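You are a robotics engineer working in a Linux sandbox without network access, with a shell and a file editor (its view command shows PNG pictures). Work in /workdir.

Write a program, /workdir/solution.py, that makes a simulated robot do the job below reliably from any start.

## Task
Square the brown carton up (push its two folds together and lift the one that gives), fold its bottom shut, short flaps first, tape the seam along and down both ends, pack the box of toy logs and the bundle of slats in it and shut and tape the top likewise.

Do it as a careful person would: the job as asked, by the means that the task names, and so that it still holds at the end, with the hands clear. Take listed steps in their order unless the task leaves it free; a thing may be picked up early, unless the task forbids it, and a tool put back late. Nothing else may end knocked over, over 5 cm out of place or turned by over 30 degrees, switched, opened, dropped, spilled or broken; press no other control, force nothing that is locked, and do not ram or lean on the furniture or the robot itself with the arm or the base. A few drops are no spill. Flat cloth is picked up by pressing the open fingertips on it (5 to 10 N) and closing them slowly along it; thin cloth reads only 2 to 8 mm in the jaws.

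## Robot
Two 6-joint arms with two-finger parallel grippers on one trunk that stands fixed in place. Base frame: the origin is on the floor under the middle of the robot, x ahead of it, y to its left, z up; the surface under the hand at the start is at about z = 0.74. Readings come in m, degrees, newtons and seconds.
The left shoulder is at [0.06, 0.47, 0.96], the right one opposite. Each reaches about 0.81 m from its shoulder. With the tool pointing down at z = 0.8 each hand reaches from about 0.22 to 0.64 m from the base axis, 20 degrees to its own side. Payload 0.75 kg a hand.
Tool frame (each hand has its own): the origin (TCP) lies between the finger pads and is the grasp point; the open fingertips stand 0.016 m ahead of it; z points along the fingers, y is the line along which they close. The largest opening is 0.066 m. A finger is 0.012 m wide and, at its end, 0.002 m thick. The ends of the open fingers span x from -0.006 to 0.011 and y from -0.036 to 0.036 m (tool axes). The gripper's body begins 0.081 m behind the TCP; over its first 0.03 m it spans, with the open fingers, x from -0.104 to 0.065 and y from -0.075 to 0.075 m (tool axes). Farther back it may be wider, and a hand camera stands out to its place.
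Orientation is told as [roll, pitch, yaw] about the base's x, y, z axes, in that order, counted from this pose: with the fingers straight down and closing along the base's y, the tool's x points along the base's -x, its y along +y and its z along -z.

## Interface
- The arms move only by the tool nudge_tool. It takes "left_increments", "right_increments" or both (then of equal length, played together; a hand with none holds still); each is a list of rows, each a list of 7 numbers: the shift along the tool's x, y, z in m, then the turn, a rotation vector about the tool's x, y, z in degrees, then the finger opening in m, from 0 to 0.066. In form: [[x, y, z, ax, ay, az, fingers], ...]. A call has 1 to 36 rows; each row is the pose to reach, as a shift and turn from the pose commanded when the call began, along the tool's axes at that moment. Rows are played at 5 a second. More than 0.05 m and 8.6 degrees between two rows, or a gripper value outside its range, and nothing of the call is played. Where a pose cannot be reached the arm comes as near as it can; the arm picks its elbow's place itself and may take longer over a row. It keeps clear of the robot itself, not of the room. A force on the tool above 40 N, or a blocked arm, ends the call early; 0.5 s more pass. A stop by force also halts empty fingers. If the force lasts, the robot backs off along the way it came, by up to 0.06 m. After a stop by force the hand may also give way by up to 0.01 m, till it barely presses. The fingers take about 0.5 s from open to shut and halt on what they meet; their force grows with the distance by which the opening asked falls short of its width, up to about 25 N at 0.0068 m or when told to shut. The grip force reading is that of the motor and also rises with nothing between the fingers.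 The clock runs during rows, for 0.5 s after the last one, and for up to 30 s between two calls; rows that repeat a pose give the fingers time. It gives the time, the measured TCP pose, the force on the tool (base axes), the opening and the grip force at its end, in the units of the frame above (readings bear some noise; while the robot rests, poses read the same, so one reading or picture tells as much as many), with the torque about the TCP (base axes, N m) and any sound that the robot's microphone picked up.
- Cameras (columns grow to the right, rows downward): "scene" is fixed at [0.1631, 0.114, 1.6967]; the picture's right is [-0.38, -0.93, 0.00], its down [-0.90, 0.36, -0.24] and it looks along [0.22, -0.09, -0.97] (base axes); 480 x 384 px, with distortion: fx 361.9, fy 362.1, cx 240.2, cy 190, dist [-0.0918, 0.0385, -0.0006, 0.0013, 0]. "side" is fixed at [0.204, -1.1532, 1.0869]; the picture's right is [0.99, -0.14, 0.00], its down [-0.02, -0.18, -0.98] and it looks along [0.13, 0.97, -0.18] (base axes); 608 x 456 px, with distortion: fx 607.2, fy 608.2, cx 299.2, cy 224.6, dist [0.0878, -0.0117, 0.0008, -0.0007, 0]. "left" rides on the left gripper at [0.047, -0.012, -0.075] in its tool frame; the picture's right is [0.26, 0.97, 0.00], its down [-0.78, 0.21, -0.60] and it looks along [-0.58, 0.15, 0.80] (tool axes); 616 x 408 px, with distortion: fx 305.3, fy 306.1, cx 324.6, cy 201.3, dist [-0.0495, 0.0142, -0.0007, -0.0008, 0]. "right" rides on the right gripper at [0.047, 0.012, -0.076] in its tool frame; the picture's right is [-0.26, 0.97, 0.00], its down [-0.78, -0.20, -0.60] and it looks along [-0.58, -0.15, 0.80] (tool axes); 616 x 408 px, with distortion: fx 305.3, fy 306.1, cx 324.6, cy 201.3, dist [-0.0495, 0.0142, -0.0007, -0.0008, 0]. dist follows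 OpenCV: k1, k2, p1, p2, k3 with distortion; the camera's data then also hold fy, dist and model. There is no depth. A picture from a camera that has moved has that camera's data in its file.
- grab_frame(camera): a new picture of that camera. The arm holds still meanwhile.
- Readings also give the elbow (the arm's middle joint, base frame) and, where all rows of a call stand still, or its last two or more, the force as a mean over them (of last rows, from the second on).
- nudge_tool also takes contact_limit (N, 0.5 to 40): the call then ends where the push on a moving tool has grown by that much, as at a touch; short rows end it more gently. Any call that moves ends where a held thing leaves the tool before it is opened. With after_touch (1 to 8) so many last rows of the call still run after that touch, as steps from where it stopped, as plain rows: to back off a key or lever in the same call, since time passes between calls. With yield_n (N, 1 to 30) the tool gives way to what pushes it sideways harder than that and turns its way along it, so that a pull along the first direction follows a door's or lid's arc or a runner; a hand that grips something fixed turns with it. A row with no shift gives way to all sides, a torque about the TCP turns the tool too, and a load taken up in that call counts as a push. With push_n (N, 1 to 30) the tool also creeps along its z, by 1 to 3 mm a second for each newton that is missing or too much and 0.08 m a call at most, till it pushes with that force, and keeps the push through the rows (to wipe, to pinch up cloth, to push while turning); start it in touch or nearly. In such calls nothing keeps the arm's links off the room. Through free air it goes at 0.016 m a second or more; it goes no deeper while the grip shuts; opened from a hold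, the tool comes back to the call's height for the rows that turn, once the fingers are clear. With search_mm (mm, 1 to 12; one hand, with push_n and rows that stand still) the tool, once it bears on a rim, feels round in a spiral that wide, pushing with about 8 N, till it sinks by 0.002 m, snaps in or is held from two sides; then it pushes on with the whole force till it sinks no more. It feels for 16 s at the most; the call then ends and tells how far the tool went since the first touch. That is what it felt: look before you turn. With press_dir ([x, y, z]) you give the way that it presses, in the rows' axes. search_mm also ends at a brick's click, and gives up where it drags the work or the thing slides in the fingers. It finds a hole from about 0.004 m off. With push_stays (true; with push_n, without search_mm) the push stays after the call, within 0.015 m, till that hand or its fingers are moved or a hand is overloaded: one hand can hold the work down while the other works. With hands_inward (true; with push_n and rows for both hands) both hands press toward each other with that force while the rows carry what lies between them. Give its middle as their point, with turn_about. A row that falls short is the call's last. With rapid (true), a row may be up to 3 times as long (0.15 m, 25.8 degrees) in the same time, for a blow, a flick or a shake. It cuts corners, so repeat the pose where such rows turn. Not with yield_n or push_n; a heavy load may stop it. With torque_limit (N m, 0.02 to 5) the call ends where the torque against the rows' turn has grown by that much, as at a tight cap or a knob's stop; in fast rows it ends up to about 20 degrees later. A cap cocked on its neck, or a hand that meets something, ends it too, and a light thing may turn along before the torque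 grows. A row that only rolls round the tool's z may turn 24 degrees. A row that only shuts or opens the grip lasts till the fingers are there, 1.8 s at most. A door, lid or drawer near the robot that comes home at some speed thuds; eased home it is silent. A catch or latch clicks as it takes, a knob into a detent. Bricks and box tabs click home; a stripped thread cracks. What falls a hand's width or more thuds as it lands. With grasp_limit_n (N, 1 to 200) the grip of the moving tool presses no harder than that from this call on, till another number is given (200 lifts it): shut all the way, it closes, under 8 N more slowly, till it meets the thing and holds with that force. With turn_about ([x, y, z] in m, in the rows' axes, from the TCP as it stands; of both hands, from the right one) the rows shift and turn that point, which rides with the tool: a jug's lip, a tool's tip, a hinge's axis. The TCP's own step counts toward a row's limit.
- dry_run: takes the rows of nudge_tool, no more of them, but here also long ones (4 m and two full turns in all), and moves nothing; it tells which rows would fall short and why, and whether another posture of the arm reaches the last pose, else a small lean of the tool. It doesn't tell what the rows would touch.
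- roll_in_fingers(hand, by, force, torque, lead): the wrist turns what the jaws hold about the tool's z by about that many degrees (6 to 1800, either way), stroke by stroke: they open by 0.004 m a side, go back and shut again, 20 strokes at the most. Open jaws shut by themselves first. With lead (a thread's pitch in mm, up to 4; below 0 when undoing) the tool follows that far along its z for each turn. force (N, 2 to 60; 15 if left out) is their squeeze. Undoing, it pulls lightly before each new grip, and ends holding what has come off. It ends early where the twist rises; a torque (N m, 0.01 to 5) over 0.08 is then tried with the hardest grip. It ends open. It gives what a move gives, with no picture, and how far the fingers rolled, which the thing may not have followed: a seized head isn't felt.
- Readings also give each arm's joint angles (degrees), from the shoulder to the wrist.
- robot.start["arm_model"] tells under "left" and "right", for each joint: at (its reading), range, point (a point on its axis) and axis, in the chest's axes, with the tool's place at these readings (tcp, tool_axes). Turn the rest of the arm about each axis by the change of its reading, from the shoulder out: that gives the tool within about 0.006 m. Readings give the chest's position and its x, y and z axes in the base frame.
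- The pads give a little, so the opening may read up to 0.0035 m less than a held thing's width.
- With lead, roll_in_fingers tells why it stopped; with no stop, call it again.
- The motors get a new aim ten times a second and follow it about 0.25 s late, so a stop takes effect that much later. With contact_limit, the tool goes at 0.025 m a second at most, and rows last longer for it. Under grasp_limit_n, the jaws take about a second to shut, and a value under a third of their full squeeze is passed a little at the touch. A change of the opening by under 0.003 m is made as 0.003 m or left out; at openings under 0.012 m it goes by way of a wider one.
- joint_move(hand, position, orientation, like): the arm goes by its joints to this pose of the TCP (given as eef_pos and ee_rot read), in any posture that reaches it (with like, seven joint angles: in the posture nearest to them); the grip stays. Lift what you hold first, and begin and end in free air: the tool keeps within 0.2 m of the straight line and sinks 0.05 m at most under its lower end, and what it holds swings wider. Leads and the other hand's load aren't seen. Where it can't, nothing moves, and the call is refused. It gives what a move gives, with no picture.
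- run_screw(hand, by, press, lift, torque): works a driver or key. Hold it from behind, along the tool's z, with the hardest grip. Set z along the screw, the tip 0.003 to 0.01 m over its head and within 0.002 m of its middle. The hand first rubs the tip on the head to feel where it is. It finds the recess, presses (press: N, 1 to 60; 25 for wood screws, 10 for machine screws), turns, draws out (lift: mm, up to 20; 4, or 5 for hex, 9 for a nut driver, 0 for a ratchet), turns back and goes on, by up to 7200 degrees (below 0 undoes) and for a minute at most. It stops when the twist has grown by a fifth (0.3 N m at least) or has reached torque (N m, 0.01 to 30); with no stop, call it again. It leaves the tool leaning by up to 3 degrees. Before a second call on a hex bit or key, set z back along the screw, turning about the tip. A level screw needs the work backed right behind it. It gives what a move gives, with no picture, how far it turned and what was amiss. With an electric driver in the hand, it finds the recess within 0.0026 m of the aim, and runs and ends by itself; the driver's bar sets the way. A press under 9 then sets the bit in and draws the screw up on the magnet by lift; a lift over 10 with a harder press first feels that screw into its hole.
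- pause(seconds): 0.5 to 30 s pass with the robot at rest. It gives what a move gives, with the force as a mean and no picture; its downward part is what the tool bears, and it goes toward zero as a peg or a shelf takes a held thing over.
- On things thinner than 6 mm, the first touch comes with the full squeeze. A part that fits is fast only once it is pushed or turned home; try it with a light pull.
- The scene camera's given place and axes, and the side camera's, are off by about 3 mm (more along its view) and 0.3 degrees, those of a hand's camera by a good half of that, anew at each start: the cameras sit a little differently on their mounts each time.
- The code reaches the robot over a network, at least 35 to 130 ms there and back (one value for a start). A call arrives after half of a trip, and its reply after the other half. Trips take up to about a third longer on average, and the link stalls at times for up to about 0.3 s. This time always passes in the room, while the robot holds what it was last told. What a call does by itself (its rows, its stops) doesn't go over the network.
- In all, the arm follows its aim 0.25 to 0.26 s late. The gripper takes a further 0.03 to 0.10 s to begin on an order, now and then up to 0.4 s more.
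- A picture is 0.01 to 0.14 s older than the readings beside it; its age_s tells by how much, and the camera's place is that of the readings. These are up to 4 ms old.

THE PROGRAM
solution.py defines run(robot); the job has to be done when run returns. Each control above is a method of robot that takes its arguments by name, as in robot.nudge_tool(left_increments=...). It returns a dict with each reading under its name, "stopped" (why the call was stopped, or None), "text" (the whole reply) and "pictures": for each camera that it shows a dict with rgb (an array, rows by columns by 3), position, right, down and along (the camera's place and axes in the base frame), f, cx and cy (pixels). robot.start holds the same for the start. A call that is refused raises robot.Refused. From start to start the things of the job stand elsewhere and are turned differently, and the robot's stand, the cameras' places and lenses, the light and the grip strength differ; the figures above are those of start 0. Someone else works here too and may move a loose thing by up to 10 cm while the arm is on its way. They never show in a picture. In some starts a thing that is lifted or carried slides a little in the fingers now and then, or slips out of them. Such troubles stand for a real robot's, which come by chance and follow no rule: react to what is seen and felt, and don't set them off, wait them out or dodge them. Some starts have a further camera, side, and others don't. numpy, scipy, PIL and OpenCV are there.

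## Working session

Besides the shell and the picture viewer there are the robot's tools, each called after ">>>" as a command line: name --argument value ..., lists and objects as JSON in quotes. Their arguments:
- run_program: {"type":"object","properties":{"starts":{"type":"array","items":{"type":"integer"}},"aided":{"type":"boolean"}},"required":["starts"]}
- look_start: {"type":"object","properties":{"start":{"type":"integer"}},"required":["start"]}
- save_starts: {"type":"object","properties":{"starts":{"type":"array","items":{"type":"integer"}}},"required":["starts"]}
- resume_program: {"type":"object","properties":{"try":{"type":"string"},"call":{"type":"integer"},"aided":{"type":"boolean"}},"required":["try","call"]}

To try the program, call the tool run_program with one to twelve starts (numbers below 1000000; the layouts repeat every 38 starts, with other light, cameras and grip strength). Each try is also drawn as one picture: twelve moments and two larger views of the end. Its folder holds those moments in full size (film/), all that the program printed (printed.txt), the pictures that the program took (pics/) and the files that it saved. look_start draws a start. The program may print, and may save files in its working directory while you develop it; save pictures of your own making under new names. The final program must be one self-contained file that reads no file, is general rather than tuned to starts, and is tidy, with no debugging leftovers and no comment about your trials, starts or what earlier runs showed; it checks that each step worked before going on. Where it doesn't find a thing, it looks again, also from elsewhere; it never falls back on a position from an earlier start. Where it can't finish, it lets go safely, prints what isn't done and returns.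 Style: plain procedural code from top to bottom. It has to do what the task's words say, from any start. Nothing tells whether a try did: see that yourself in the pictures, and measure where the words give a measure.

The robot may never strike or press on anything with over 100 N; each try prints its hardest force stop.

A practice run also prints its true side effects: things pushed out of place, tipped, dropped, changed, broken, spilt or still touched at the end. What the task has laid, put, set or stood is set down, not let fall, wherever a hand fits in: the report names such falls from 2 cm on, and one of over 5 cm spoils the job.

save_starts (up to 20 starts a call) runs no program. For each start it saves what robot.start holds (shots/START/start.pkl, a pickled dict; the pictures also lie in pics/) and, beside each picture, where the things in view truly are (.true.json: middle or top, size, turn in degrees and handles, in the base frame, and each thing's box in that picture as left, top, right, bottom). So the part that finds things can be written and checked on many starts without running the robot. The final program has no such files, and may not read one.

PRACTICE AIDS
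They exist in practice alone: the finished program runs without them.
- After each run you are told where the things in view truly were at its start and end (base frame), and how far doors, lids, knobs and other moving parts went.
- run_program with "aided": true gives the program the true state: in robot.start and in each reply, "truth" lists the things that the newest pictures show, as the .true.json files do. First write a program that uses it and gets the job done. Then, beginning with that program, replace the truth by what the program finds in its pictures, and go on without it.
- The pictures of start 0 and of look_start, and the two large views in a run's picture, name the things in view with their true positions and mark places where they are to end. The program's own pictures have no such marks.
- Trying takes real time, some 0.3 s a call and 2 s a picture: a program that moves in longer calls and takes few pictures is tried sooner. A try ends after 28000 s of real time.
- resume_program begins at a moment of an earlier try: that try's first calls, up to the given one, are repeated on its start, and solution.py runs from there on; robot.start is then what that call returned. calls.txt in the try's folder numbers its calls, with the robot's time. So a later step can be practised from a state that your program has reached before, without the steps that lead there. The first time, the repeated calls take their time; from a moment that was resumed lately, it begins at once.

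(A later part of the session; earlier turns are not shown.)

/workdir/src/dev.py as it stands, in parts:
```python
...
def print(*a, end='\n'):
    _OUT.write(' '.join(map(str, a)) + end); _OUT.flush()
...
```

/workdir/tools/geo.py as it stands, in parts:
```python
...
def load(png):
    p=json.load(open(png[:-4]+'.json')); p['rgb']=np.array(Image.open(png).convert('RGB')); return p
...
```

```bash
cd /workdir; cat src/dev.py; cat tools/build.py; cat tools/fake.py; cat tools/show.py; cat tools/lg.sh
```

```text
import json as _js, pickle as _pk, base64 as _b64, copy as _copy, traceback as _tb
np.set_printoptions(precision=4, suppress=True, linewidth=200)
_LOG = []
_OUT = open('log.txt', 'w')
def print(*a, end='\n'):
    _OUT.write(' '.join(map(str, a)) + end); _OUT.flush()
TRUTH = {}
def mm(v): return np.round(np.asarray(v) * 1000).astype(int)
class _Proxy:
    def __init__(s, robot, n0):
        s._r = robot; s._n = n0; s.start = robot.start; s.Refused = robot.Refused; s._pend = None
        s._truth(robot.start)
    def _truth(s, r):
        if 'truth' in r:
            TRUTH['_new'] = [t['name'] for t in r['truth']]
            for t in r['truth']: TRUTH[t['name']] = t
    def _snap(s):
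        if _LOG: _LOG[-1]['S'] = _copy.deepcopy({k: v for k, v in S.items() if k != 'robot' and not k.startswith('_')})
    def _flush(s):
        if s._pend is None: return
        n, name, kw, r = s._pend; s._pend = None
        o = f"#{n} t{r['time_s']:.0f}"
        for h in HANDS:
            if h + '_increments' in kw or kw.get('hand') == h or name == 'pause':
                p = S['at'][h][0]
                o += f" | {h[0]} {mm(p)} e{mm(p-S['cmd'][h][0])} a{gap(S['at'][h],S['cmd'][h])[1]:.1f} F{np.round(r[h+'_ft_force']).astype(int)} w{r[h+'_gripper_width']*1000:.1f}"
        known = ('time_s', 'left_', 'right_', 'chest', 'left joints', 'right joints', 'stops so far')
        ex = [l for l in r['text'].split('\n') if not l.startswith(known)]
        print(o.replace('  ', ' ').replace('[ ', '['), *ex)
    def __getattr__(s, name):
        def f(**kw):
            s._snap(); s._flush()
            s._n += 1
            r = getattr(s._r, name)(**kw)
            s._truth(r)
            for c, pc in r.get('pictures', {}).items():
                cv2.imwrite(f'p{s._n:04d}_{c}.png', pc['rgb'][..., ::-1])
                _js.dump({k: (np.asarray(v).tolist()) for k, v in pc.items() if k != 'rgb'}, open(f'p{s._n:04d}_{c}.json', 'w'))
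            _LOG.append(dict(n=s._n, name=name, kw=kw, reply={k: v for k, v in r.items() if k not in ('pictures',)}))
            if 'time_s' in r: s._pend = (s._n, name, kw, r)
            return r
        return f
def say(*a):
    S['robot']._flush(); print(*a)
def tr(tag=''):
    o = tag + ' '
    sh = {'front': 'F', 'back': 'B', 'left': 'L', 'right': 'R', 'bottom': 'b', 'top': 't', 'wall': 'w', 'flap': ''}
    for n in sorted(TRUTH.get('_new', []), key=lambda n: n.split()[-2:][::-1] + n.split()[2:3]):
        t = TRUTH[n]
        if 'now' in t and n.startswith('brown'): o += ''.join(sh[w] for w in n.split()[2:]) + f"={t[chr(110)+chr(111)+chr(119)]:g} "
    for n in ('brown carton', 'red tape gun'):
        if n in TRUTH.get('_new', []):
            t = TRUTH[n]; o += f"| {n[-6:]} {t['centre']} y{t['yaw']} t{t['tilt']} "
    say(o)
def snap(*cams):
    for c in cams or ('side',):
        look(c)
    tr(f"  pic {S['robot']._n}")
def run(robot):
    px = _Proxy(robot, _RESUME[0] if _RESUME else 0)
    try:
        if _RESUME:
            S.update(_pk.loads(_b64.b64decode(_RESUME[1]))); S['robot'] = px
        else:
            begin(px)
        start(); experiment()
    except Exception:
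        px._flush(); print(_tb.format_exc())
    finally:
        px._snap(); px._flush()
        _pk.dump(_LOG, open('log.pkl', 'wb'))
OFFS = {2: ([0.08,0.19,-0.11,0.01,-0.07,2.12], [1.21,0.06,0.32,-4.25,-0.16,-0.96]),
        4: ([-1.57,-0.16,0.01,4.88,-0.73,-1.43], [-0.9,0.17,-0.2,1.37,0.14,2.24]),
        23: ([-0.01,-0.15,0.35,1.36,-0.97,1.38], [0.68,0.05,0.16,-3.13,1.49,-1.79])}
def known(s):
    for h, o in zip(HANDS, OFFS[s]): set_offsets(h, np.array(o))
def tip(p, R, *g): return (np.array(p) - 0.016 * R[:, 2], R, *g)
def at(point, R, local, *g): return (np.array(point, float) - R @ np.array(local, float), R, *g)
def where(h, local): return S['at'][h][0] + S['at'][h][1] @ np.array(local, float)
CAM={'left':(np.array([0.047,-0.012,-0.075]),unit([-0.58,0.15,0.80])),'right':(np.array([0.047,0.012,-0.076]),unit([-0.58,-0.15,0.80]))}
def view(h,target,R,dist,*g):
    o,a=CAM[h]; return (np.array(target)-R@(o+a*dist),R,*g)
def gun_in_hand():
    t=TRUTH['red tape gun']; p,R=S['at']['right']
    hd=R.T@(np.array(t['handles'][0])-p); d=R.T@(np.array(t['centre'])-np.array(t['handles'][0]))
    pitch=np.degrees(np.arctan2(-d[0],d[2])); yaw=np.degrees(np.arctan2(d[1],np.hypot(d[0],d[2])))-10.8
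    G=turn(Y,-pitch)@turn(X,-yaw)@np.array([[0,0,-1.],[0,1,0],[1,0,0]])
    say('   gun: handle',mm(hd),'pitch %.1f yaw %.1f'%(pitch,yaw),'roller',mm(p+R@(hd+G@ROLLER)))
    return hd,G
ROLLER=np.array([0.2325,-0.0345,0])
def gunpose(roller,lean,hd,G,travel=-90):
    Gw=turn(UP,travel+90)@turn(X,lean)@np.array([[0,0,1.],[0,1,0],[-1,0,0]])
    R=Gw@G.T
    return (np.array(roller)-R@(hd+G@ROLLER),R)
def box():
    """true centre, long axis (to the left), axis towards the bottom flaps"""
    g=lambda n,k='centre': np.array(TRUTH['brown carton '+n][k]) if n else np.array(TRUTH['brown carton'][k])
    for n,s in (('left wall',1),('right wall',1),('back wall',1)):
        if 'brown carton '+n in TRUTH['_new']: pass
    c=(g('')+g('back wall'))/2
    return c, unit(g('left wall')-g('right wall')), unit(g('left wall','axis'))
def ang(tag=''):
    o=''
    for n in sorted(TRUTH['_new'],key=lambda n:n.split()[-2:][::-1]):
        if n.endswith('flap') or n.endswith('left wall'): o+=' '+''.join(w[0] for w in n.split()[2:4])+'=%.0f'%TRUTH[n]['now']
    return o
def tr(tag=''):
    if not TRUTH: return
    o=tag+ang()
    if 'brown carton' in TRUTH.get('_new',[]): t=TRUTH['brown carton']; o+=f" | C{mm(t['centre'])} y{t['yaw']:.0f} t{t['tilt']}"
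    if 'red tape gun' in TRUTH.get('_new',[]) and S['width']['right']<0.03 and S['width']['right']>0.015: t=TRUTH['red tape gun']; o+=f" | G{mm(t['centre'])} y{t['yaw']:.0f} t{t['tilt']}"
    say(o)

GRIP=aim(0,55,180); GRIP_AT=np.array([0.036,0,-0.011])
def gp(s,z,lean,lat=0):
    Gw=turn(UP,yaw+90)@turn(X,lean)@np.array([[0,0,1.],[0,1,0],[-1,0,0]])
    return (c+(level(yaw)*s+UP*z+level(yaw-90)*lat)*1e-3+Gw@(GRIP_AT-ROLLER),Gw@GRIP)
def roller():
    t=TRUTH['red tape gun']; R=S['at']['right'][1]@GRIP.T; hp=np.array(t['handles'][0])
    d=R.T@(np.array(t['centre'])-hp); pry=heading_of(d)-10.8; piv=np.degrees(np.arctan2(d[2],d[0]))
    G=R@turn(UP,pry)@turn(Y,-piv); f=lambda p:mm([(p-c)@level(yaw),(p-c)@level(yaw-90),(p-c)[2]])
    lean=np.degrees(np.arctan2(-G[:,0]@level(yaw),-G[2,0]))
    say('    roller',f(hp+G@ROLLER),'read',f(S['at']['right'][0]+R@(ROLLER-GRIP_AT)),'lean %.0f pry %.1f piv %.1f'%(lean,pry,piv),'h',mm(R.T@(hp-S['at']['right'][0])+GRIP_AT))
def truth():
    S['robot'].grab_frame(camera='scene')
def regrip():
    global GRIP,GRIP_AT
    t=TRUTH['red tape gun']; p,Rt=S['at']['right']; R=Rt@GRIP.T; hp=np.array(t['handles'][0])
    d=R.T@(np.array(t['centre'])-hp); pry=heading_of(d)-10.8; piv=np.degrees(np.arctan2(d[2],d[0]))
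    G=R@turn(UP,pry)@turn(Y,-piv); GRIP=G.T@Rt; GRIP_AT=G.T@(p-hp); S['gun']=(GRIP,GRIP_AT)
def start():
    global GRIP,GRIP_AT
    if 'gun' in S: GRIP,GRIP_AT=S['gun']
import sys,pickle,base64,glob,os
# build.py exp.py [try call]
src=''.join(open(f).read() for f in open('src/parts').read().split())
res='None'
if len(sys.argv)>2:
    d=glob.glob(f'runs/{int(sys.argv[2]):03d}_*')[0] if sys.argv[2].isdigit() else 'runs/'+sys.argv[2]
    L=pickle.load(open(d+'/log.pkl','rb'))
    n=int(sys.argv[3]) if len(sys.argv)>3 else L[-1]['n']
    e=[x for x in L if x['n']==n][0]
    res=repr((n,base64.b64encode(pickle.dumps(e['S'])).decode()))
    open('.resume','w').write(os.path.basename(d)[:3])
    print('resume',os.path.basename(d),n)
open('solution.py','w').write(src+f'_RESUME={res}\n'+open('src/dev.py').read()+open(sys.argv[1]).read())
compile(open('solution.py').read(),'solution.py','exec')
import sys,os,pickle,numpy as np
from scipy.spatial.transform import Rotation as Rot
src=open('solution.py').read(); st=pickle.load(open(f'shots/{sys.argv[1] if len(sys.argv)>1 else 2}/start.pkl','rb'))
os.makedirs('/tmp/fake',exist_ok=True); os.chdir('/tmp/fake'); G={}; exec(compile(src,'solution.py','exec'),G); S=G['S']
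class F:
    Refused=Exception; start=st; t=0; rng={}
    def rep(s,**new):
        r=dict(time_s=s.t,stopped=None,text='')
        for h in G['HANDS']:
            if h in new:
                q=new[h][0]; q=q+G['sag'](h,q); w=new[h][1]
                s.rng.setdefault(h,[]).append(q)
            else: q=S['joints'][h]; w=S['width'][h]
            p,R=G['forward'](h,q)
            r.update({h+'_eef_pos':p,h+'_ee_rot':Rot.from_matrix(R@G['TOOL_DOWN']).as_euler('xyz',degrees=True),h+'_joint angles':np.insert(q,2,0),h+'_ft_force':np.zeros(3),h+'_moment':np.zeros(3),h+'_gripper_width':w,h+'_grasp_force':0})
        return r
    def nudge_tool(s,**k):
        new={}
        for h in G['HANDS']:
            if h+'_increments' in k:
                p,R=S['sent'][h]; q=S['joints'][h]; last=np.zeros(7); rows=np.array(k[h+'_increments'])
                for r in rows:
                    if np.linalg.norm(r[:3]-last[:3])>0.05 or (Rot.from_rotvec(last[3:6],degrees=True).inv()*Rot.from_rotvec(r[3:6],degrees=True)).magnitude()>np.radians(8.6): print('ROW TOO LONG',h,r-last)
                    last=r; n=G['inverse'](h,p+R@r[:3],R@Rot.from_rotvec(r[3:6],degrees=True).as_matrix(),q)
                    if np.abs(n-q).max()>25: print('FAST JOINT',h,S['robot']._n,np.round(q),np.round(n))
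                    q=n
                new[h]=(q,r[6])
        s.t+=0.2*len(rows)+0.6; return s.rep(**new)
    def joint_move(s,hand,position,orientation,like):
        s.t+=2; return s.rep(**{hand:(G['inverse'](hand,np.array(position),Rot.from_euler('xyz',orientation,degrees=True).as_matrix()@G['TOOL_DOWN'],np.delete(like,2)),S['width'][hand])})
    def pause(s,seconds): s.t+=seconds; return s.rep()
    def grab_frame(s,camera): return dict(pictures={camera:st['pictures'].get(camera,st['pictures']['scene'])})
if G['_RESUME']:
    import glob; G['TRUTH']['_new']=[]
    for d in glob.glob('/workdir/runs/%s_*'%open('/workdir/.resume').read()):
        for e in pickle.load(open(d+'/log.pkl','rb')):
            if e['n']<=G['_RESUME'][0]:
                for t in e['reply'].get('truth',[]): G['TRUTH'][t['name']]=t
f=F(); G['run'](f); t=open('log.txt').read()
print('fake time %.0f'%f.t, t[t.index('Traceback'):][-700:] if 'Traceback' in t else 'ok')
for h,q in f.rng.items(): print(h,np.min(q,0).round(),np.max(q,0).round())
import sys,glob,os
sys.path.insert(0,os.path.dirname(__file__))
from mont import mont
# show.py run [cols scale] [first last] [cam]
d=glob.glob(f'runs/{int(sys.argv[1]):03d}_*')[0]
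cols=int(sys.argv[2]) if len(sys.argv)>2 else 3; sc=float(sys.argv[3]) if len(sys.argv)>3 else 0.8
a,b=(int(sys.argv[4]),int(sys.argv[5])) if len(sys.argv)>5 else (0,99999)
cam=sys.argv[6] if len(sys.argv)>6 else '*'
fs=[f for f in sorted(glob.glob(d+f'/p[0-9]*_{cam}.png')) if a<=int(os.path.basename(f)[1:5])<=b]
crop=tuple(map(int,sys.argv[7].split(','))) if len(sys.argv)>7 else None
mont(fs,'v/a.png',cols,sc,[os.path.basename(f)[1:-4] for f in fs],crop)
cat /workdir/runs/$(printf %03d $1)_*/log.txt | sed 's/ lt=-0//; s/ rt=-0//; s/ | G.*//; s/ lb=90//; s/ rb=90//; s/ fb=90//; s/ bb=90//; s/ lw=8[78]//; s/ t90//'
```

```bash
cd /workdir; for e in 9 17 18 20; do echo "=== e$e"; cat exp/e$e.py; done
```

```text
=== e9
T=(-0.001,0,0.016)
W=lambda: say('   ',mm(where('left',T)),mm(where('right',T)))
c=np.array([0.437,-0.01,0.74])
def sq(a,push):
    shift=np.interp(a,[2,20,90],[0,0.0,0.07]); dl=np.interp(a,[10,30,60,90],[72,62,48,41]); dr=np.interp(a,[20,90],[75,55])
    l=c+Y*(0.105-shift+0.004*np.sin(np.radians(a))-push/2)+UP*0.012*np.cos(np.radians(dl))
    rad=np.interp(a,[20,60,90],[0.14,0.135,0.125])
    r=c+Y*(-0.105-shift+push/2-0.004*np.sin(np.radians(a)))+UP*0.004+rad*np.array([0,-np.cos(np.radians(a)),np.sin(np.radians(a))])
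    return dict(left=at(l,aim(-90,dl),T,0.055),right=at(r,aim(90,dr),T,0.055))
def up(g,z): return {h:(v[0]+UP*z,*v[1:]) for h,v in g.items()}
def experiment():
    known(2)
    g=sq(2,-0.03)
    for h in HANDS: jump(h,*up(g,0.15)[h][:2])
    move(**up(g,0.02)); move(**g,step=0.005); W()
    for a,p in ((2,0),(2,0.02),(2,0.03),(6,0.03),(12,0.03),(20,0.025),(30,0.015),(45,0.008),(60,0.004),(75,0),(90,0)):
        r=move(**sq(a,p),step=0.005); W(); snap('side')
        if r['stopped']: return
    move(right=(S['cmd']['right'][0]-Y*0.05-UP*0.01,None),step=0.005); W(); snap('side')
    move(right=(S['cmd']['right'][0]-Y*0.05-UP*0.02,None),step=0.005); W(); snap('side')
    note(S['robot'].pause(seconds=5)); snap('side')
=== e17
T=(-0.001,0,0.016)
W=lambda: say('   ',mm(where('right',T)))
def experiment():
    move(left=(S['cmd']['left'][0]+Y*0.10+UP*0.15,None),step=0.02); snap('side')
    for top in (115,135,155):
        for a in np.arange(top-20,top+1,10):
            hy=TRUTH['brown carton']['centre'][1]-0.105
            r=np.array([0.439,hy,0.744])+0.130*np.array([0,-np.cos(np.radians(a)),np.sin(np.radians(a))])+0.008*np.array([0,-np.sin(np.radians(a)),-np.cos(np.radians(a))])
            if move(right=at(r,aim(90,np.interp(a,[90,130],[58,75])),T,0.055),step=0.005)['stopped']: return
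            W(); snap('side')
        p=S['cmd']['right'][0]
        move(right=[(np.array([p[0],p[1]-0.01,0.93]),None)],step=0.006); snap('side')
        a=TRUTH['brown carton left wall']['now']
        hy=TRUTH['brown carton']['centre'][1]-0.105
        r=np.array([0.439,hy,0.744])+0.138*np.array([0,-np.cos(np.radians(a)),np.sin(np.radians(a))])+0.008*np.array([0,-np.sin(np.radians(a)),-np.cos(np.radians(a))])
        move(right=[at(r-Y*0.03+UP*0.05,aim(90,58),T,0.055),at(r-Y*0.02,aim(90,58),T,0.055),at(r,aim(90,58),T,0.055)],step=0.01)
        rr=[]
        for b in np.arange(a,top-10,10):
            r=np.array([0.439,hy,0.744])+0.130*np.array([0,-np.cos(np.radians(b)),np.sin(np.radians(b))])+0.008*np.array([0,-np.sin(np.radians(b)),-np.cos(np.radians(b))])
            rr.append(at(r,aim(90,np.interp(b,[90,130],[58,75])),T,0.055))
        if top<150 and rr: move(right=rr,step=0.005); snap('side')
=== e18
T=(-0.001,0,0.016)
W=lambda: say('   ',mm(where('right',T)))
def arc(a,rad,hy=-0.168):
    r=np.array([0.439,hy,0.744])+rad*np.array([0,-np.cos(np.radians(a)),np.sin(np.radians(a))])+0.008*np.array([0,-np.sin(np.radians(a)),-np.cos(np.radians(a))])
    return at(r,aim(90,np.interp(a,[90,130],[58,75])),T,0.055)
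def experiment():
    for a in (125,135,143,150):
        move(right=arc(a,0.131),step=0.005); W(); snap('side')
    for a in (130,110,100,90,80):
        move(right=[arc(a+5,0.134),arc(a,np.interp(a,[80,110],[0.145,0.134]))],step=0.005); W(); snap('side')
    move(right=(S['cmd']['right'][0]-Y*0.03+UP*0.03,None)); snap('side')
    note(S['robot'].pause(seconds=20)); snap('side')
=== e20
END=np.array([0.0045,0,0.016])
def clamp(c,yaw,phi,gap):
    out={}
    tau=np.interp(phi,[0,90,180],[30,5,-35])
    for h in HANDS:
        e=level(yaw)*-SIDE[h]
        R=turn(level(yaw),phi)@aim(heading_of(-e),tau)
        out[h]=at(c+e*(0.109+gap+0.0055*abs(np.sin(np.radians(tau)))),R,END,0.06)
    return out
def seq(gs): return {h:[g[h] for g in gs] for h in HANDS}
def up(g,z): return {h:(v[0]+UP*z,*v[1:]) for h,v in g.items()}
def shortf(c,yaw,d,z,dip=60):
    out={}
    for h in HANDS:
        e=level(yaw)*-SIDE[h]
        out[h]=at(c+e*(0.107-d)+UP*(0.042+z),aim(heading_of(-e),dip),END,0.0)
    return out
def experiment():
    c=np.array([0.441,-0.0635,0.8135]); yaw=92
    g=clamp(c,yaw,0,0.03)
    move(**up(g,0.10)); move(**g); move(**clamp(c,yaw,0,-0.012),step=0.005); snap('side')
    c2=np.array([0.40,-0.14,0.856]); y2=112
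    gs=[clamp(c+UP*0.08,yaw,0,-0.012)]+[clamp((c+UP*0.08)*(1-t)+(c2+UP*0.04)*t,yaw+(y2-yaw)*t,90*t,-0.012) for t in np.linspace(0.1,1,10)]
    move(**seq(gs[:6]),step=0.012,swing=4); snap('side')
    move(**seq(gs[6:]),step=0.012,swing=4); snap('side')
    move(**clamp(c2,y2,90,-0.012),step=0.006); snap('side')
    move(**clamp(c2,y2,90,0.03),step=0.008); snap('side','scene')
    move(**up(clamp(c2,y2,90,0.05),0.06))
    move(**shortf(c2,y2,-0.03,0.05)); snap('side')
    for d,z in ((0.0,0.05),(0.025,0.04),(0.04,0.02),(0.04,0.0),(0.035,-0.015)):
        move(**shortf(c2,y2,d,z),step=0.006); snap('side')
    move(**seq([shortf(c2,y2,0.04,0.03),shortf(c2,y2,0.02,0.09)]),step=0.008); snap('side','scene')
```

```bash
cd /workdir; for e in 25 28 31 32 34 35 36; do echo "=== e$e"; cat exp/e$e.py; done
```

```text
=== e25
c=np.array([0.404,-0.136,0.902]); yaw=114
e1,e2=level(yaw),level(yaw-90)
def finger(h,sg,which,along,lat,z,rho,w,dip=40):
    """which=-1: inner finger's lower corner, +1: outer finger's upper corner at the given place"""
    e=e1*-SIDE[h]; R0=aim(heading_of(-e),dip); s=np.sign(R0[:,1]@e2*sg)
    R=R0@turn(UP,s*rho)
    local=np.array([0.008 if which<0 else 0.002,s*which*w/2000,0.016])
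    return at(c+(e*along+e2*sg*lat+UP*z)*1e-3,R,local,w/1000)
def both(sg,*ws,**k):
    return move(**{h:[finger(h,sg,*w) for w in ws] for h in HANDS},**k)
def experiment():
    sg=-1
    both(sg,(-1,150,32,50,0,66))
    both(sg,*[(-1,107-d,32,z,0,66) for d,z in ((0,50),(20,42),(30,24),(28,5),(18,-24))],step=0.006); snap('side')
    for rs in (((15,66),(30,66),(45,66)),((55,66),(62,66)),((70,64),(78,60)),((84,56),(90,50))):
        both(sg,*[(-1,89,32,-24,r,w) for r,w in rs],step=0.003,swing=3); snap('side')
    snap('scene')
    for ws in ([(1,56,26,18,r,w) for r,w in ((90,40),(75,40),(60,42))],[(1,56,28,12,r,w) for r,w in ((45,46),(30,52),(15,58))],[(1,45,32,2,5,60)],[(1,25,34,-8,0,60)]):
        both(sg,*ws,step=0.004,swing=4); snap('side')
=== e28
LOW=np.array([0.008,0,0.016])
c=np.array([0.415,-0.131,0.902]); yaw=113
e1,e2=level(yaw),level(yaw-90)
def hand(h,along,lat,z,w,dip=40):
    e=e1*-SIDE[h]
    return at(c+(e*along+e2*lat+UP*z)*1e-3,aim(heading_of(-e),dip),LOW,w/1000)
bias={h:np.zeros(3) for h in HANDS}
def steer(gain=0.8,**g):
    move(**{h:(p[0]+bias[h],*p[1:]) for h,p in g.items()},step=0.005)
    for h,p in g.items():
        bias[h]=bias[h]+gain*e2*(e2@(p[0]-S['at'][h][0]))
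    say('    bias',[mm(bias[h]@e2) for h in HANDS])
def experiment():
    h='right'
    move(right=[hand(h,30,-4,25,60),hand(h,15,-36,25,0,55),hand(h,15,-36,25,0,55)],step=0.012)
    R=hand(h,15,-36,-18,0,55)
    move(right=R,step=0.006); steer(right=R); snap('side')
    h='left'
    move(left=[hand(h,40,-4,30,66),hand(h,50,-4,70,66),hand(h,50,0,100,66),hand(h,40,55,100,66),hand(h,20,55,60,66)],step=0.012); snap('side')
    for th,r,al in ((0,60,20),(8,60,20),(16,60,20),(25,60,20),(35,59,20),(47,57,25),(60,52,35),(75,45,45)):
        a=np.radians(th); lat=72-r*np.sin(a)+2*np.cos(a); z=r*np.cos(a)+2*np.sin(a)-10*np.sin(a)
        steer(left=hand(h,al,lat-33,z,66),right=R); snap('side')
    bias['left']*=0.3; bias['right']*=0.3
    steer(left=hand(h,55,0,-20,66),right=R); snap('side')
    move(right=[hand('right',25,-36,30,0,55),hand('right',150,-30,120,66,55)],step=0.012); snap('side','scene')
=== e31
c=np.array([0.416,-0.130,0.904]); yaw=113
e1,e2=level(yaw),level(yaw-90)
def gp(s,z,lean,lat=0):
    Gw=turn(UP,yaw+90)@turn(X,lean)@np.array([[0,0,1.],[0,1,0],[-1,0,0]])
    return (c+(e1*s+UP*z+e2*lat)*1e-3+Gw@(np.array([0.036,0,-0.011])-ROLLER),Gw@aim(0,55))
def roller():
    p=where('right',aim(0,55).T@(ROLLER-np.array([0.036,0,-0.011])))-c
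    t=TRUTH['red tape gun']; R=S['at']['right'][1]@aim(0,55).T
    d=R.T@(np.array(t['centre'])-np.array(t['handles'][0])); hp=R.T@(np.array(t['handles'][0])-S['at']['right'][0])
    say('    roller s,lat,z',mm([p@e1,p@e2,p[2]]),'gun d',mm(d),'h',mm(hp))
def experiment():
    for ws in ([(-45,0,0),(-40,0,-10)],[(0,-2,-10)]):
        move(right=[gp(*w) for w in ws],step=0.004,swing=3); snap('scene'); roller()
    p,R=S['cmd']['left']
    move(left=[(p+UP*0.04,R),(p+UP*0.10+e1*0.12+e2*0.05,R)],step=0.01); snap('scene')
    for ws in ([(50,-2,-10)],[(100,-2,-5)],[(115,0,20)],[(130,0,36)],[(135,-20,38)],[(130,-45,38)],[(130,-50,20)],[(150,-60,10)],[(160,40,10)]):
        move(right=[gp(*w) for w in ws],step=0.004,swing=3); snap('scene'); roller()
    move(right=[gp(100,70,10),gp(-190,70,25,-60)],step=0.02); snap('scene','side')
=== e32
c=np.array([0.416,-0.130,0.904]); yaw=113
e1,e2=level(yaw),level(yaw-90)
def gp(s,z,lean,lat=0):
    Gw=turn(UP,yaw+90)@turn(X,lean)@np.array([[0,0,1.],[0,1,0],[-1,0,0]])
    return (c+(e1*s+UP*z+e2*lat)*1e-3+Gw@(np.array([0.036,0,-0.011])-ROLLER),Gw@aim(0,55))
def roller():
    p=where('right',aim(0,55).T@(ROLLER-np.array([0.036,0,-0.011])))-c
    t=TRUTH['red tape gun']; R=S['at']['right'][1]@aim(0,55).T
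    d=R.T@(np.array(t['centre'])-np.array(t['handles'][0])); hp=R.T@(np.array(t['handles'][0])-S['at']['right'][0])
    say('    roller s,lat,z',mm([p@e1,p@e2,p[2]]),'gun d',mm(d),'h',mm(hp))
def experiment():
    global c
    c=np.array([0.417,-0.152,0.904])
    move(right=(np.array([0.44,-0.43,1.14]),aim(10,50,-135)),step=0.03)
    move(left=view('left',c+e1*0.109-UP*0.02,aim(-50,35),0.16),step=0.02); snap('left')
    snap('side')
    R=aim(-1,55); p=np.array([0.411,-0.397,0.759])
    q=np.array([0.44,-0.43,1.12])
    move(right=[(q,aim(10,50,-135)),(q,aim(10,55,-90)),(q,aim(10,55,-45)),(q,aim(10,55)),(p+UP*0.15,R),(p+UP*0.04,R)],step=0.02,swing=6)
    move(right=(p+UP*0.004,R),step=0.008); move(right=[(p+UP*0.004,R,0.066)]*3+[(p+UP*0.15,R)],step=0.02); snap('scene')
    move(right=[(np.array([0.45,-0.36,1.0]),aim(50,60)),view('right',c-e1*0.109-UP*0.02,aim(100,38),0.15)],step=0.02); snap('right')
    move(right=view('right',c-e1*0.109-UP*0.02,aim(50,38),0.15),step=0.02); snap('right')
=== e34
LOW=np.array([0.008,0,0.016])
c=np.array([0.417,-0.152,0.904]); yaw=114
e1,e2=level(yaw),level(yaw-90)
def hand(h,along,lat,z,w,dip=40):
    e=e1*-SIDE[h]
    return at(c+(e*along+e2*lat+UP*z)*1e-3,aim(heading_of(-e),dip),LOW,w/1000)
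def experiment():
    move(left=(S['cmd']['left'][0]+UP*0.03+e1*0.02,None)); jump('left',hand('left',130,0,60,66),hand('left',60,0,0,66))
    move(left=[hand('left',60,0,30,66),hand('left',60,0,-18,66)],step=0.008)
    t=TRUTH['red tape gun']; hp=np.array(t['handles'][0]); gy=t['yaw']
    R=turn(UP,gy)@GRIP; p=hp+turn(UP,gy)@GRIP_AT
    move(right=(np.array([0.42,-0.40,1.0]),None))
    jump('right',(p+UP*0.2,R),(p,R)); move(right=[(p+UP*0.08,R),(p,R)],step=0.012); snap('right','scene')
    move(right=[(p,R,0.0)]*4)
    move(right=(p+UP*0.10,R),step=0.012); snap('scene'); roller()
    move(right=(p+UP*0.30,R),step=0.02)
    jump('right',gp(-170,30,-20),gp(-140,-48,-60),gp(-120,10,0),gp(0,10,0)); snap('scene','right'); roller()
=== e35
LOW=np.array([0.008,0,0.016])
c=np.array([0.417,-0.152,0.904]); yaw=114
e1,e2=level(yaw),level(yaw-90)
def hand(h,along,lat,z,w,dip=40):
    e=e1*-SIDE[h]
    return at(c+(e*along+e2*lat+UP*z)*1e-3,aim(heading_of(-e),dip),LOW,w/1000)
def experiment():
    regrip()
    move(right=[gp(-160,20,-45),gp(-140,-55,-60)],step=0.015,swing=4); snap('scene'); roller()
    for ws in ([(-112,-55,-60)],[(-112,-20,-60)],[(-100,-20,-60)],[(-100,15,-55)],[(-95,14,-40),(-80,6,-25)],[(-40,0,-10)]):
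        move(right=[gp(*w) for w in ws],step=0.004,swing=3); snap('scene'); roller()
=== e36
LOW=np.array([0.008,0,0.016])
c=np.array([0.417,-0.152,0.904]); yaw=114
e1,e2=level(yaw),level(yaw-90)
def hand(h,along,lat,z,w,dip=40):
    e=e1*-SIDE[h]
    return at(c+(e*along+e2*lat+UP*z)*1e-3,aim(heading_of(-e),dip),LOW,w/1000)
def experiment():
    regrip()
    for L in (-22,-32,-42):
        move(right=[gp(-150,-30,L),gp(-140,-58,L)],step=0.015,swing=4)
        move(right=[gp(-112,-58,L),gp(-112,-8,L)],step=0.005); snap('scene'); roller()
        if 'rip' in _LOG[-2]['reply']['text']: break
```

View /workdir/start0/pics/000_scene.png

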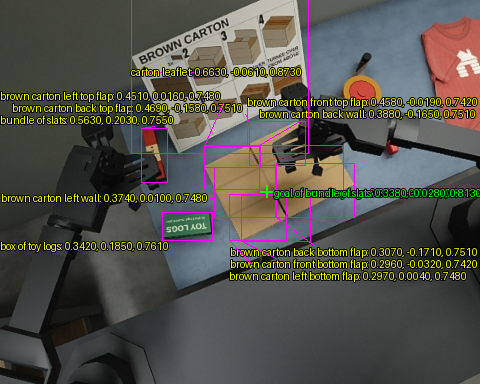

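View /workdir/start0/pics/000_side.png

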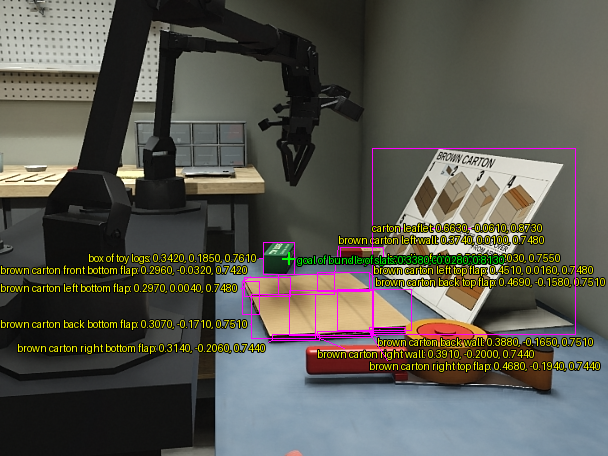

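View /workdir/tools/leafref.png

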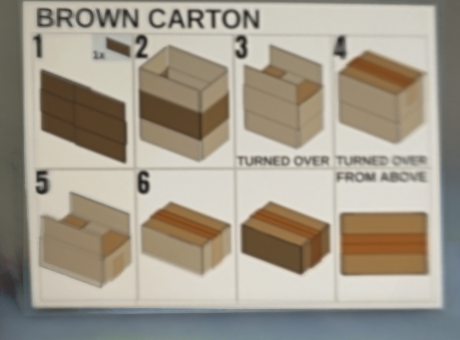

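```bash
cd /workdir; python3 -c "
import json
t=json.load(open('shots/2/pics/000_scene.true.json')) if __import__('os').path.exists('shots/2/pics/000_scene.true.json') else None
print(t if t is None else '\n'.join(str(x) for x in (t if isinstance(t,list) else t.get('things',t))))
"; ls shots/2 shots/2/pics; cat tools/top.py; nproc; free -g
```

```text
{'name': 'brown carton', 'centre': [0.437, -0.01, 0.742], 'size': [0.21, 0.091, 0.004], 'yaw': -90.0, 'tilt': 0, 'foot_top_z': [0.74, 0.743]}
{'name': 'box of toy logs', 'centre': [0.446, 0.238, 0.761], 'size': [0.125, 0.052, 0.042], 'yaw': 2.0, 'tilt': 0, 'foot_top_z': [0.74, 0.782], 'box': [287, 281, 357, 341]}
{'name': 'brown carton inside', 'top': [0.397, -0.01, 0.813], 'size': [0.198, 0.128], 'yaw': -90.0}
{'name': 'bundle of slats', 'centre': [0.542, 0.18, 0.755], 'size': [0.15, 0.032, 0.03], 'yaw': 0.0, 'tilt': 0, 'foot_top_z': [0.74, 0.77], 'box': [228, 285, 301, 341]}
{'name': 'brown carton front bottom flap', 'centre': [0.356, -0.01, 0.742], 'handles': [[0.328, 0.024, 0.742]], 'moves': 'turns', 'axis': [0.0, 1.0, 0.0], 'pivot': [0.391, -0.01, 0.742], 'now': 0.0, 'shut_open': [90.0, 0.0], 'box': [265, 170, 328, 237]}
{'name': 'brown carton left bottom flap', 'centre': [0.36, 0.025, 0.748], 'handles': [[0.332, 0.003, 0.749]], 'moves': 'turns', 'axis': [0.0, -1.0, 0.03], 'pivot': [0.395, 0.025, 0.748], 'now': 0.0, 'shut_open': [90.0, 0.0], 'box': [265, 171, 327, 238]}
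{'name': 'brown carton back bottom flap', 'centre': [0.356, -0.15, 0.751], 'handles': [[0.328, -0.184, 0.751]], 'moves': 'turns', 'axis': [0.0, -1.0, 0.0], 'pivot': [0.391, -0.15, 0.751], 'now': 0.0, 'shut_open': [90.0, 0.0], 'box': [216, 106, 291, 184]}
{'name': 'brown carton left wall', 'centre': [0.437, 0.025, 0.748], 'moves': 'turns', 'axis': [-1.0, 0.0, 0.0], 'pivot': [0.437, -0.045, 0.749], 'now': 2.0, 'shut_open': [90.0, 0.0], 'box': [232, 187, 301, 261]}
{'name': 'brown carton back wall', 'centre': [0.437, -0.15, 0.751], 'moves': 'turns', 'axis': [-1.0, 0.0, 0.0], 'pivot': [0.437, -0.255, 0.749], 'now': 178.0, 'shut_open': [90.0, 0.0], 'box': [180, 114, 266, 208]}
{'name': 'brown carton left top flap', 'centre': [0.514, 0.025, 0.748], 'handles': [[0.542, 0.025, 0.748]], 'moves': 'turns', 'axis': [0.0, 1.0, -0.03], 'pivot': [0.479, 0.025, 0.748], 'now': 0.0, 'shut_open': [90.0, 0.0], 'box': [204, 207, 267, 278]}
{'name': 'brown carton front top flap', 'centre': [0.518, -0.01, 0.742], 'handles': [[0.546, -0.01, 0.742]], 'moves': 'turns', 'axis': [0.0, -1.0, 0.0], 'pivot': [0.483, -0.01, 0.742], 'now': 0.0, 'shut_open': [90.0, 0.0], 'box': [186, 200, 263, 280]}
{'name': 'brown carton back top flap', 'centre': [0.518, -0.15, 0.751], 'handles': [[0.546, -0.15, 0.751]], 'moves': 'turns', 'axis': [0.0, 1.0, 0.0], 'pivot': [0.483, -0.15, 0.751], 'now': 0.0, 'shut_open': [90.0, 0.0], 'box': [155, 134, 228, 223]}
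{'name': 'red tape gun', 'centre': [0.456, -0.364, 0.769], 'size': [0.307, 0.125, 0.058], 'yaw': 0.0, 'tilt': 0, 'foot_top_z': [0.74, 0.798], 'handles': [[0.362, -0.382, 0.769]], 'box': [95, 48, 220, 125]}
{'name': 'carton leaflet', 'centre': [0.741, -0.08, 0.873], 'size': [0.42, 0.193, 0.265], 'yaw': -90.0, 'tilt': 0, 'foot_top_z': [0.74, 1.005], 'box': [-7, 138, 208, 374]}
shots/2:
pics
start.pkl

shots/2/pics:
000_left.json
000_left.png
000_left.true.json
000_right.json
000_right.png
000_right.true.json
000_scene.json
000_scene.png
000_scene.true.json
000_side.json
000_side.png
000_side.true.json
import pickle,numpy as np,cv2,sys
def topview(p,z=0.74,x0=0.1,x1=0.9,y0=-0.7,y1=0.45,res=0.004):
    xs=np.arange(x1,x0,-res); ys=np.arange(y1,y0,-res)
    P=np.stack([*np.meshgrid(xs,ys,indexing='ij'),np.full((len(xs),len(ys)),z)],-1).reshape(-1,3)
    R=np.array([p['right'],p['down'],p['along']]); K=np.array([[p['f'],0,p['cx']],[0,p.get('fy',p['f']),p['cy']],[0,0,1]])
    uv=cv2.projectPoints((P-p['position'])@R.T,np.zeros(3),np.zeros(3),K,np.array(p.get('dist',[0]*5),float))[0].reshape(len(xs),len(ys),2).astype(np.float32)
    return cv2.remap(np.ascontiguousarray(p['rgb'][...,::-1]),uv[...,0],uv[...,1],cv2.INTER_LINEAR)
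if __name__=='__main__':
    ims=[]
    for s in range(38):
        st=pickle.load(open(f'shots/{s}/start.pkl','rb')); p=st['pictures']['scene']
        if s==0: print(p.keys())
        a=topview(p)
        for x in (0.2,0.3,0.5,0.6): 
            r=int((0.9-x)/0.004); a[r,::4]=(0,255,255)
        cv2.putText(a,str(s),(2,14),0,0.5,(0,255,0),1); ims.append(a)
    while len(ims)%7: ims.append(ims[0]*0)
    cv2.imwrite('v/a.png',np.vstack([np.hstack(ims[i:i+7]) for i in range(0,len(ims),7)]))
2
               total        used        free      shared  buff/cache   available
Mem:               3           0           3           0           0           3
Swap:              0           0           0
```

```bash
cd /workdir; cat > tools/lay.py <<'E'
import json,glob,numpy as np
def layout(s):
    T={}
    for f in glob.glob(f'/workdir/shots/{s}/pics/*.true.json'):
        t=json.load(open(f))
        for x in (t if isinstance(t,list) else t['things']): T[x['name']]=x
    return T
if __name__=='__main__':
    for s in range(38):
        T=layout(s); f=lambda n:'%4d %4d %4d'%(T[n]['centre'][0]*1000,T[n]['centre'][1]*1000,T[n]['yaw']) if n in T else ' '*14
        print('%2d'%s,'|'.join(f(n) for n in ('brown carton','box of toy logs','bundle of slats','red tape gun','carton leaflet')),[n for n in T if not n.startswith(('brown','box of toy','bundle of sl','red tape','carton leaf'))])
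E
python3 tools/lay.py; ls runs | tr '\n' ' '
```

```text
 0  377  -25  -85| 342  185   74| 563  203  174|              | 663  -61  -84 []
 1  351  -58  -84| 373  138  -25| 550  123   -3|              | 702 -135  -85 []
 2  437  -10  -90| 446  238    2| 542  180    0| 456 -364    0| 741  -80  -90 []
 3  437  -60  -90| 330  129  106| 581  163 -160|              |               []
 4  465  -77 -105| 419  133 -147| 667  146  178| 462 -408   -1| 741 -130  -90 []
 5  414  -74  -90| 320  132  108| 465  156  -12| 442 -448   11|               []
 6  366  -28  -83| 338  179 -152| 580  220 -156| 464 -397   -1| 616  -67  -92 []
 7  453 -109 -101| 344  132  112| 537  120  -79| 506 -455    3|               []
 8  390  -14  -91| 619  177    2| 558   -3  -79| 456 -414    0| 741 -130  -90 []
 9  470  -34  -83| 404  237    0| 434  170    3| 435 -359   -8| 715  -38  -84 []
10  487  -60  -90| 408  164 -151| 603  158    6|              |               []
11               | 345  126  167| 512  115  -60|              |               ['packing scale tare button', 'packing scale']
12  437  -60  -90| 308  143  113| 601  161 -162| 456 -414    0|               ['packing scale tare button', 'packing scale']
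13  422  -73  -79| 394  123  -18| 588  141 -156| 521 -423   -2|               []
14               | 338  101  156| 568  156  167| 456 -414    0|               ['packing scale tare button', 'packing scale']
15  370    5  -63| 375  195  173| 575  217  176|              | 685  -37  -85 []
16  379  -50  -91| 380  140   64| 563  175   -4| 460 -455    2| 668 -151  -91 []
17  366  -71  -60| 345  134  147| 504  153  151| 463 -435   10|               []
18  428  -45 -117| 351  155  -19| 510  150 -150|              |               []
19  445  -86  -76| 338  125   75| 486  120  -25| 445 -442   -2| 748 -158  -90 []
20  474  -14 -107| 428  179   10| 567  250    0|              |               []
21  409  -95 -112| 324  134  106| 511  116  173| 457 -418   -5|               []
22  394 -119  -85| 373  108   23| 569  150   -1| 471 -444    6|               []
23  459   27  -85| 336  201   15| 505  199 -165| 466 -391    4| 730    4  -91 []
24  437  -60  -90| 316  128    1| 542  130    0| 456 -414    0|               []
25               | 330  110   14| 510  156   17| 433 -442   -3| 745 -126  -91 []
26  437  -60  -90| 389  152 -119| 561  147  -42|              |               ['packing scale tare button', 'packing scale']
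27  371  -78  -92| 414  138  -17| 581  147 -163| 438 -444   13|               []
28  379  -77  -91| 391  114    5| 544  119 -123| 523 -456    3|               []
29               | 479  252  -80| 576  104  -83| 449 -348   -2| 736  -11  -86 []
30  470   -3 -104| 340  246  -84| 508  219  123| 432 -353    2|               []
31  437  -60  -90| 367  130    0| 522  156    6| 456 -415    0|               []
32               | 397  136  109| 575  123  -20|              |               ['packing scale tare button', 'packing scale', 'notepad', 'right finishing bench drawer']
33  422  -94 -111| 444  103  157| 643  160   32| 443 -438   -6|               []
34  448  -68  -91| 335  148    7| 499  132   35|              |               []
35  416  -83  -85| 415  152  -59| 637  129   51| 455 -425    1|               []
36  437   40  -90| 388  241  -43| 554  267  -27|              |               []
37               | 383  118  106| 518  118   33|              |               ['packing scale tare button', 'packing scale']
003_start2 004_start2 005_start2 006_start2 006_start23 006_start4 007_start2 007_start23 008_start2 009_start2 010_start2 010_start23 010_start4 011_start2 012_start2 013_start2 014_start2 015_start2 016_start2 017_start2 018_start2 019_start2 020_start2 021_start2 022_start2 023_start2 024_start2 025_start2 026_start2 027_start2 028_start2 029_start2 030_start2 031_start2 032_start2 033_start2 034_start2 035_start2 036_start2 037_start2 038_start2 039_start2 040_start2 041_start2 
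```

```bash
cd /workdir; for r in 21 22 23; do echo == $r; tools/lg.sh $r | cut -c1-170 | head -40; done; python3 tools/top.py
```

```text
== 21
  pic 75 Bb=0 Fb=0.1 Lb=0 Bt=0 Ft=0.1 Lt=0 Bw=178 Lw=2 | carton [0.442, -0.015, 0.742] y-90.0 t0 | pe gun [0.438, -0.207, 0.928] y88.0 t89 
   gun: handle [-7  4 18] pitch -6.5 yaw -1.9 roller [ 440 -205  780]
#76 t87 | l [302 50 844] e[2 0 4] a0.7 F[-1 -1 2] w66.1 | r [432 -257 1045] e[0 0 1] a0.3 F[-8 -4 -9] w21.8
Traceback (most recent call last):
  File "solution.py", line 289, in run
    experiment()
    ~~~~~~~~~~^^
  File "solution.py", line 322, in experiment
    move(right=gunpose([0.44,y0,0.79],lean,hd,G),swing=4,step=0.02); snap('side'); hd,G=gun_in_hand()
    ~~~~^^^^^^^^^^^^^^^^^^^^^^^^^^^^^^^^^^^^^^^^^^^^^^^^^^^^^^^^^^^
  File "solution.py", line 191, in move
    return play({h: plan_rows(h, poses[h]) for h in paths}, **options)
                    ~~~~~~~~~^^^^^^^^^^^^^
  File "solution.py", line 145, in plan_rows
    raise Unfinished(f"the {h} hand can't reach {np.round(p, 3)} {new}")
<run_path>.Unfinished: the right hand can't reach [ 0.431 -0.09   1.004] None

== 22
#27 t25 | l [437 141 909] e[0 -1 0] a0.3 F[8 -4 -4] w55.1
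  pic 28 Bb=0 Fb=0.3 Lb=0 Rb=-0 Bt=0 Ft=-0 Lt=0 Rt=-0 Bw=94.9 Lw=85.1 Rw=85.1 | carton [0.442, -0.063, 0.742] y-88.0 t0 | pe gun [0.456, -0.364, 0.769] y0.0 t0 
#29 t27 | r [442 -170 897] e[3 3 10] a1.5 F[-8 -4 8] w55.3
    [ 442 -161  884]
  pic 30 Bb=0 Fb=0.3 Lb=0 Rb=-0 Bt=0 Ft=-0 Lt=0 Rt=-0 Bw=84.3 Lw=95.7 Rw=95.7 | carton [0.442, -0.063, 0.742] y-88.0 t0 | pe gun [0.456, -0.364, 0.769] y0.0 t0 
#31 t29 | r [441 -148 895] e[2 2 9] a1.4 F[-8 -5 7] w55.1
    [ 441 -140  881]
  pic 32 Bb=0 Fb=0.3 Lb=0 Rb=-0 Bt=0 Ft=-0 Lt=0 Rt=-0 Bw=75.3 Lw=104.7 Rw=104.7 | carton [0.442, -0.063, 0.742] y-88.0 t0 | pe gun [0.456, -0.364, 0.769] y0.0 t0 
#33 t30 | r [440 -123 888] e[1 4 8] a1.1 F[-9 -5 5] w55.1
    [ 440 -116  873]
  pic 34 Bb=0 Fb=0.3 Lb=0 Rb=-0 Bt=0 Ft=-0 Lt=0 Rt=-0 Bw=65.3 Lw=114.7 Rw=114.7 | carton [0.442, -0.063, 0.742] y-88.0 t0 | pe gun [0.456, -0.364, 0.769] y0.0 t0 
#35 t33 | r [439 -138 930] e[0 -1 0] a0.2 F[0 1 -5] w55.1
  pic 36 Bb=0 Fb=0.3 Lb=0 Rb=-0 Bt=0 Ft=0 Lt=0 Rt=-0 Bw=123.5 Lw=56.5 Rw=56.5 | carton [0.444, -0.005, 0.742] y-90.0 t0 | pe gun [0.456, -0.364, 0.769] y0.0 t0 
#37 t37 | r [438 -203 867] e[-1 -1 0] a0.2 F[-9 -3 2] w55.1
#38 t42 | r [439 -112 888] e[0 0 0] a0.3 F[-10 -7  0] w55.1
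  pic 39 Bb=0 Fb=0.3 Lb=0 Rb=-0 Bt=0 Ft=0 Lt=0 Rt=-0 Bw=123.5 Lw=56.5 Rw=56.5 | carton [0.444, 0.045, 0.742] y-90.0 t0 | pe gun [0.456, -0.364, 0.769] y0.0 t0 
#40 t47 | r [439 -19 880] e[0 0 1] a0.1 F[-11 -11  0] w55.1
    [439 -12 866]
  pic 41 Bb=0 Fb=0.3 Lb=0 Rb=-0 Bt=0 Ft=0 Lt=0 Rt=-0 Bw=125.7 Lw=54.3 Rw=54.3 | carton [0.446, 0.057, 0.742] y-91.0 t0 
#42 t49 | r [438 13 871] e[-1 -1 1] a0.2 F[-13 -15 -1] w55.1
    [438  19 856]
  pic 43 Bb=0 Fb=0.3 Lb=0 Rb=-0 Bt=0 Ft=0 Lt=0.1 Rt=-0 Bw=131.6 Lw=48.4 Rw=48.4 | carton [0.448, 0.071, 0.742] y-93.0 t0 
Traceback (most recent call last):
  File "solution.py", line 289, in run
    experiment()
    ~~~~~~~~~~^^
  File "solution.py", line 326, in experiment
    if move(right=at(r,aim(90,np.interp(a,[90,130],[58,75])),T,0.055),step=0.005)['stopped']: return
       ~~~~^^^^^^^^^^^^^^^^^^^^^^^^^^^^^^^^^^^^^^^^^^^^^^^^^^^^^^^^^^^^^^^^^^^^^^
  File "solution.py", line 191, in move
    return play({h: plan_rows(h, poses[h]) for h in paths}, **options)
                    ~~~~~~~~~^^^^^^^^^^^^^
  File "solution.py", line 145, in plan_rows
    raise Unfinished(f"the {h} hand can't reach {np.round(p, 3)} {new}")
<run_path>.Unfinished: the right hand can't reach [0.439 0.047 0.857] None

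== 23
#35 t32 | r [439 -102 877] e[0 3 6] a0.8 F[-9 -6 4] w55.1
    [440 -96 862]
  pic 36 Bb=0 Fb=0.3 Lb=0 Rb=-0 Bt=0 Ft=-0 Lt=0 Rt=-0 Bw=55.9 Lw=124.1 Rw=124.1 | carton [0.442, -0.063, 0.742] y-88.0 t0 | pe gun [0.456, -0.364, 0.769] y0.0 t0 
#37 t34 | r [438 -84 861] e[-1 2 4] a0.6 F[-10 -6  2] w55.1
    [438 -79 846]
  pic 38 Bb=0 Fb=0.3 Lb=0 Rb=-0 Bt=0 Ft=0 Lt=0 Rt=-0 Bw=45.3 Lw=134.7 Rw=134.7 | carton [0.441, -0.066, 0.742] y-88.0 t0 | pe gun [0.456, -0.364, 0.769] y0.0 t0 
#39 t35 | r [444 -73 861] e[5 0 16] a1.6 F[-9 -13 15] w55.6
    [444 -68 846]
  pic 40 Bb=0 Fb=0.3 Lb=0 Rb=-0 Bt=0 Ft=0 Lt=0 Rt=-0 Bw=45 Lw=135 Rw=135 | carton [0.447, -0.055, 0.742] y-88.0 t0 | pe gun [0.456, -0.364, 0.769] y0.0 t0 
#41 t37 | r [448 -62 861] e[9 2 30] a3.0 F[-11 -15 21] w55.6
    [448 -56 846]
  pic 42 Bb=0 Fb=0.3 Lb=0 Rb=-0 Bt=0 Ft=0 Lt=0 Rt=-0 Bw=45 Lw=135.1 Rw=135.1 | carton [0.451, -0.044, 0.742] y-88.0 t0 | pe gun [0.456, -0.364, 0.769] y0.0 t0 
#43 t40 | r [439 -93 867] e[0 0 0] a0.1 F[10 8 -2] w55.1
    [439 -88 852]
  pic 44 Bb=0 Fb=1.3 Lb=0 Rb=-0 Bt=0 Ft=0 Lt=0 Rt=-0 Bw=49.7 Lw=130.3 Rw=130.3 | carton [0.442, -0.063, 0.742] y-88.0 t0 | pe gun [0.456, -0.364, 0.769] y0.0 t0 
#45 t42 | r [440 -137 886] e[1 0 -1] a0.3 F[10 6 -1] w55.1
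    [ 440 -130  871]
  pic 46 Bb=0 Fb=1.3 Lb=0 Rb=-0 Bt=0 Ft=0 Lt=0 Rt=-0 Bw=69.3 Lw=110.7 Rw=110.7 | carton [0.441, -0.063, 0.742] y-88.0 t0 | pe gun [0.456, -0.364, 0.769] y0.0 t0 
#47 t44 | r [440 -161 895] e[1 0 0] a0.1 F[9 6 -1] w55.1
    [ 440 -152  881]
  pic 48 Bb=0 Fb=1.3 Lb=0 Rb=-0 Bt=0 Ft=0 Lt=0 Rt=-0 Bw=79.5 Lw=100.5 Rw=100.5 | carton [0.441, -0.063, 0.742] y-88.0 t0 | pe gun [0.456, -0.364, 0.769] y0.0 t0 
#49 t46 | r [438 -186 898] e[-1 -1 0] a0.2 F[10 5 -2] w55.1
    [ 438 -177  885]
  pic 50 Bb=0 Fb=1.3 Lb=0 Rb=-0 Bt=0 Ft=0 Lt=0 Rt=-0 Bw=90.4 Lw=89.6 Rw=89.6 | carton [0.441, -0.063, 0.742] y-88.0 t0 | pe gun [0.456, -0.364, 0.769] y0.0 t0 
#51 t48 | r [439 -210 897] e[0 0 -2] a0.2 F[10 5 -3] w55.1
    [ 439 -201  884]
  pic 52 Bb=0 Fb=1.3 Lb=0 Rb=-0 Bt=0 Ft=0 Lt=0 Rt=-0 Bw=90.7 Lw=89.3 Rw=89.3 | carton [0.441, -0.063, 0.742] y-88.0 t0 | pe gun [0.456, -0.364, 0.769] y0.0 t0 
#53 t49 | r [438 -240 927] e[-1 0 -2] a0.2 F[9 3 -2] w55.1
  pic 54 Bb=0 Fb=1.3 Lb=0 Rb=-0 Bt=0 Ft=0 Lt=0 Rt=-0 Bw=90.7 Lw=89.3 Rw=89.3 | carton [0.441, -0.063, 0.742] y-88.0 t0 | pe gun [0.456, -0.364, 0.769] y0.0 t0 
#55 t70 | l [436 142 914] e[-1 1 6] a0.4 F[2 0 -1] w55.1 | r [437 -242 929] e[-2 -2 0] a0.3 F[4 1 -2] w55.1
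  pic 56 Bb=0 Fb=1.3 Lb=0 Rb=-0 Bt=0 Ft=0 Lt=0 Rt=-0 Bw=90.7 Lw=89.3 Rw=89.3 | carton [0.441, -0.063, 0.742] y-88.0 t0 | pe gun [0.456, -0.364, 0.769] y0.0 t0 
dict_keys(['position', 'right', 'down', 'along', 'f', 'cx', 'cy', 'fy', 'dist', 'model', 'age_s', 'rgb'])
```

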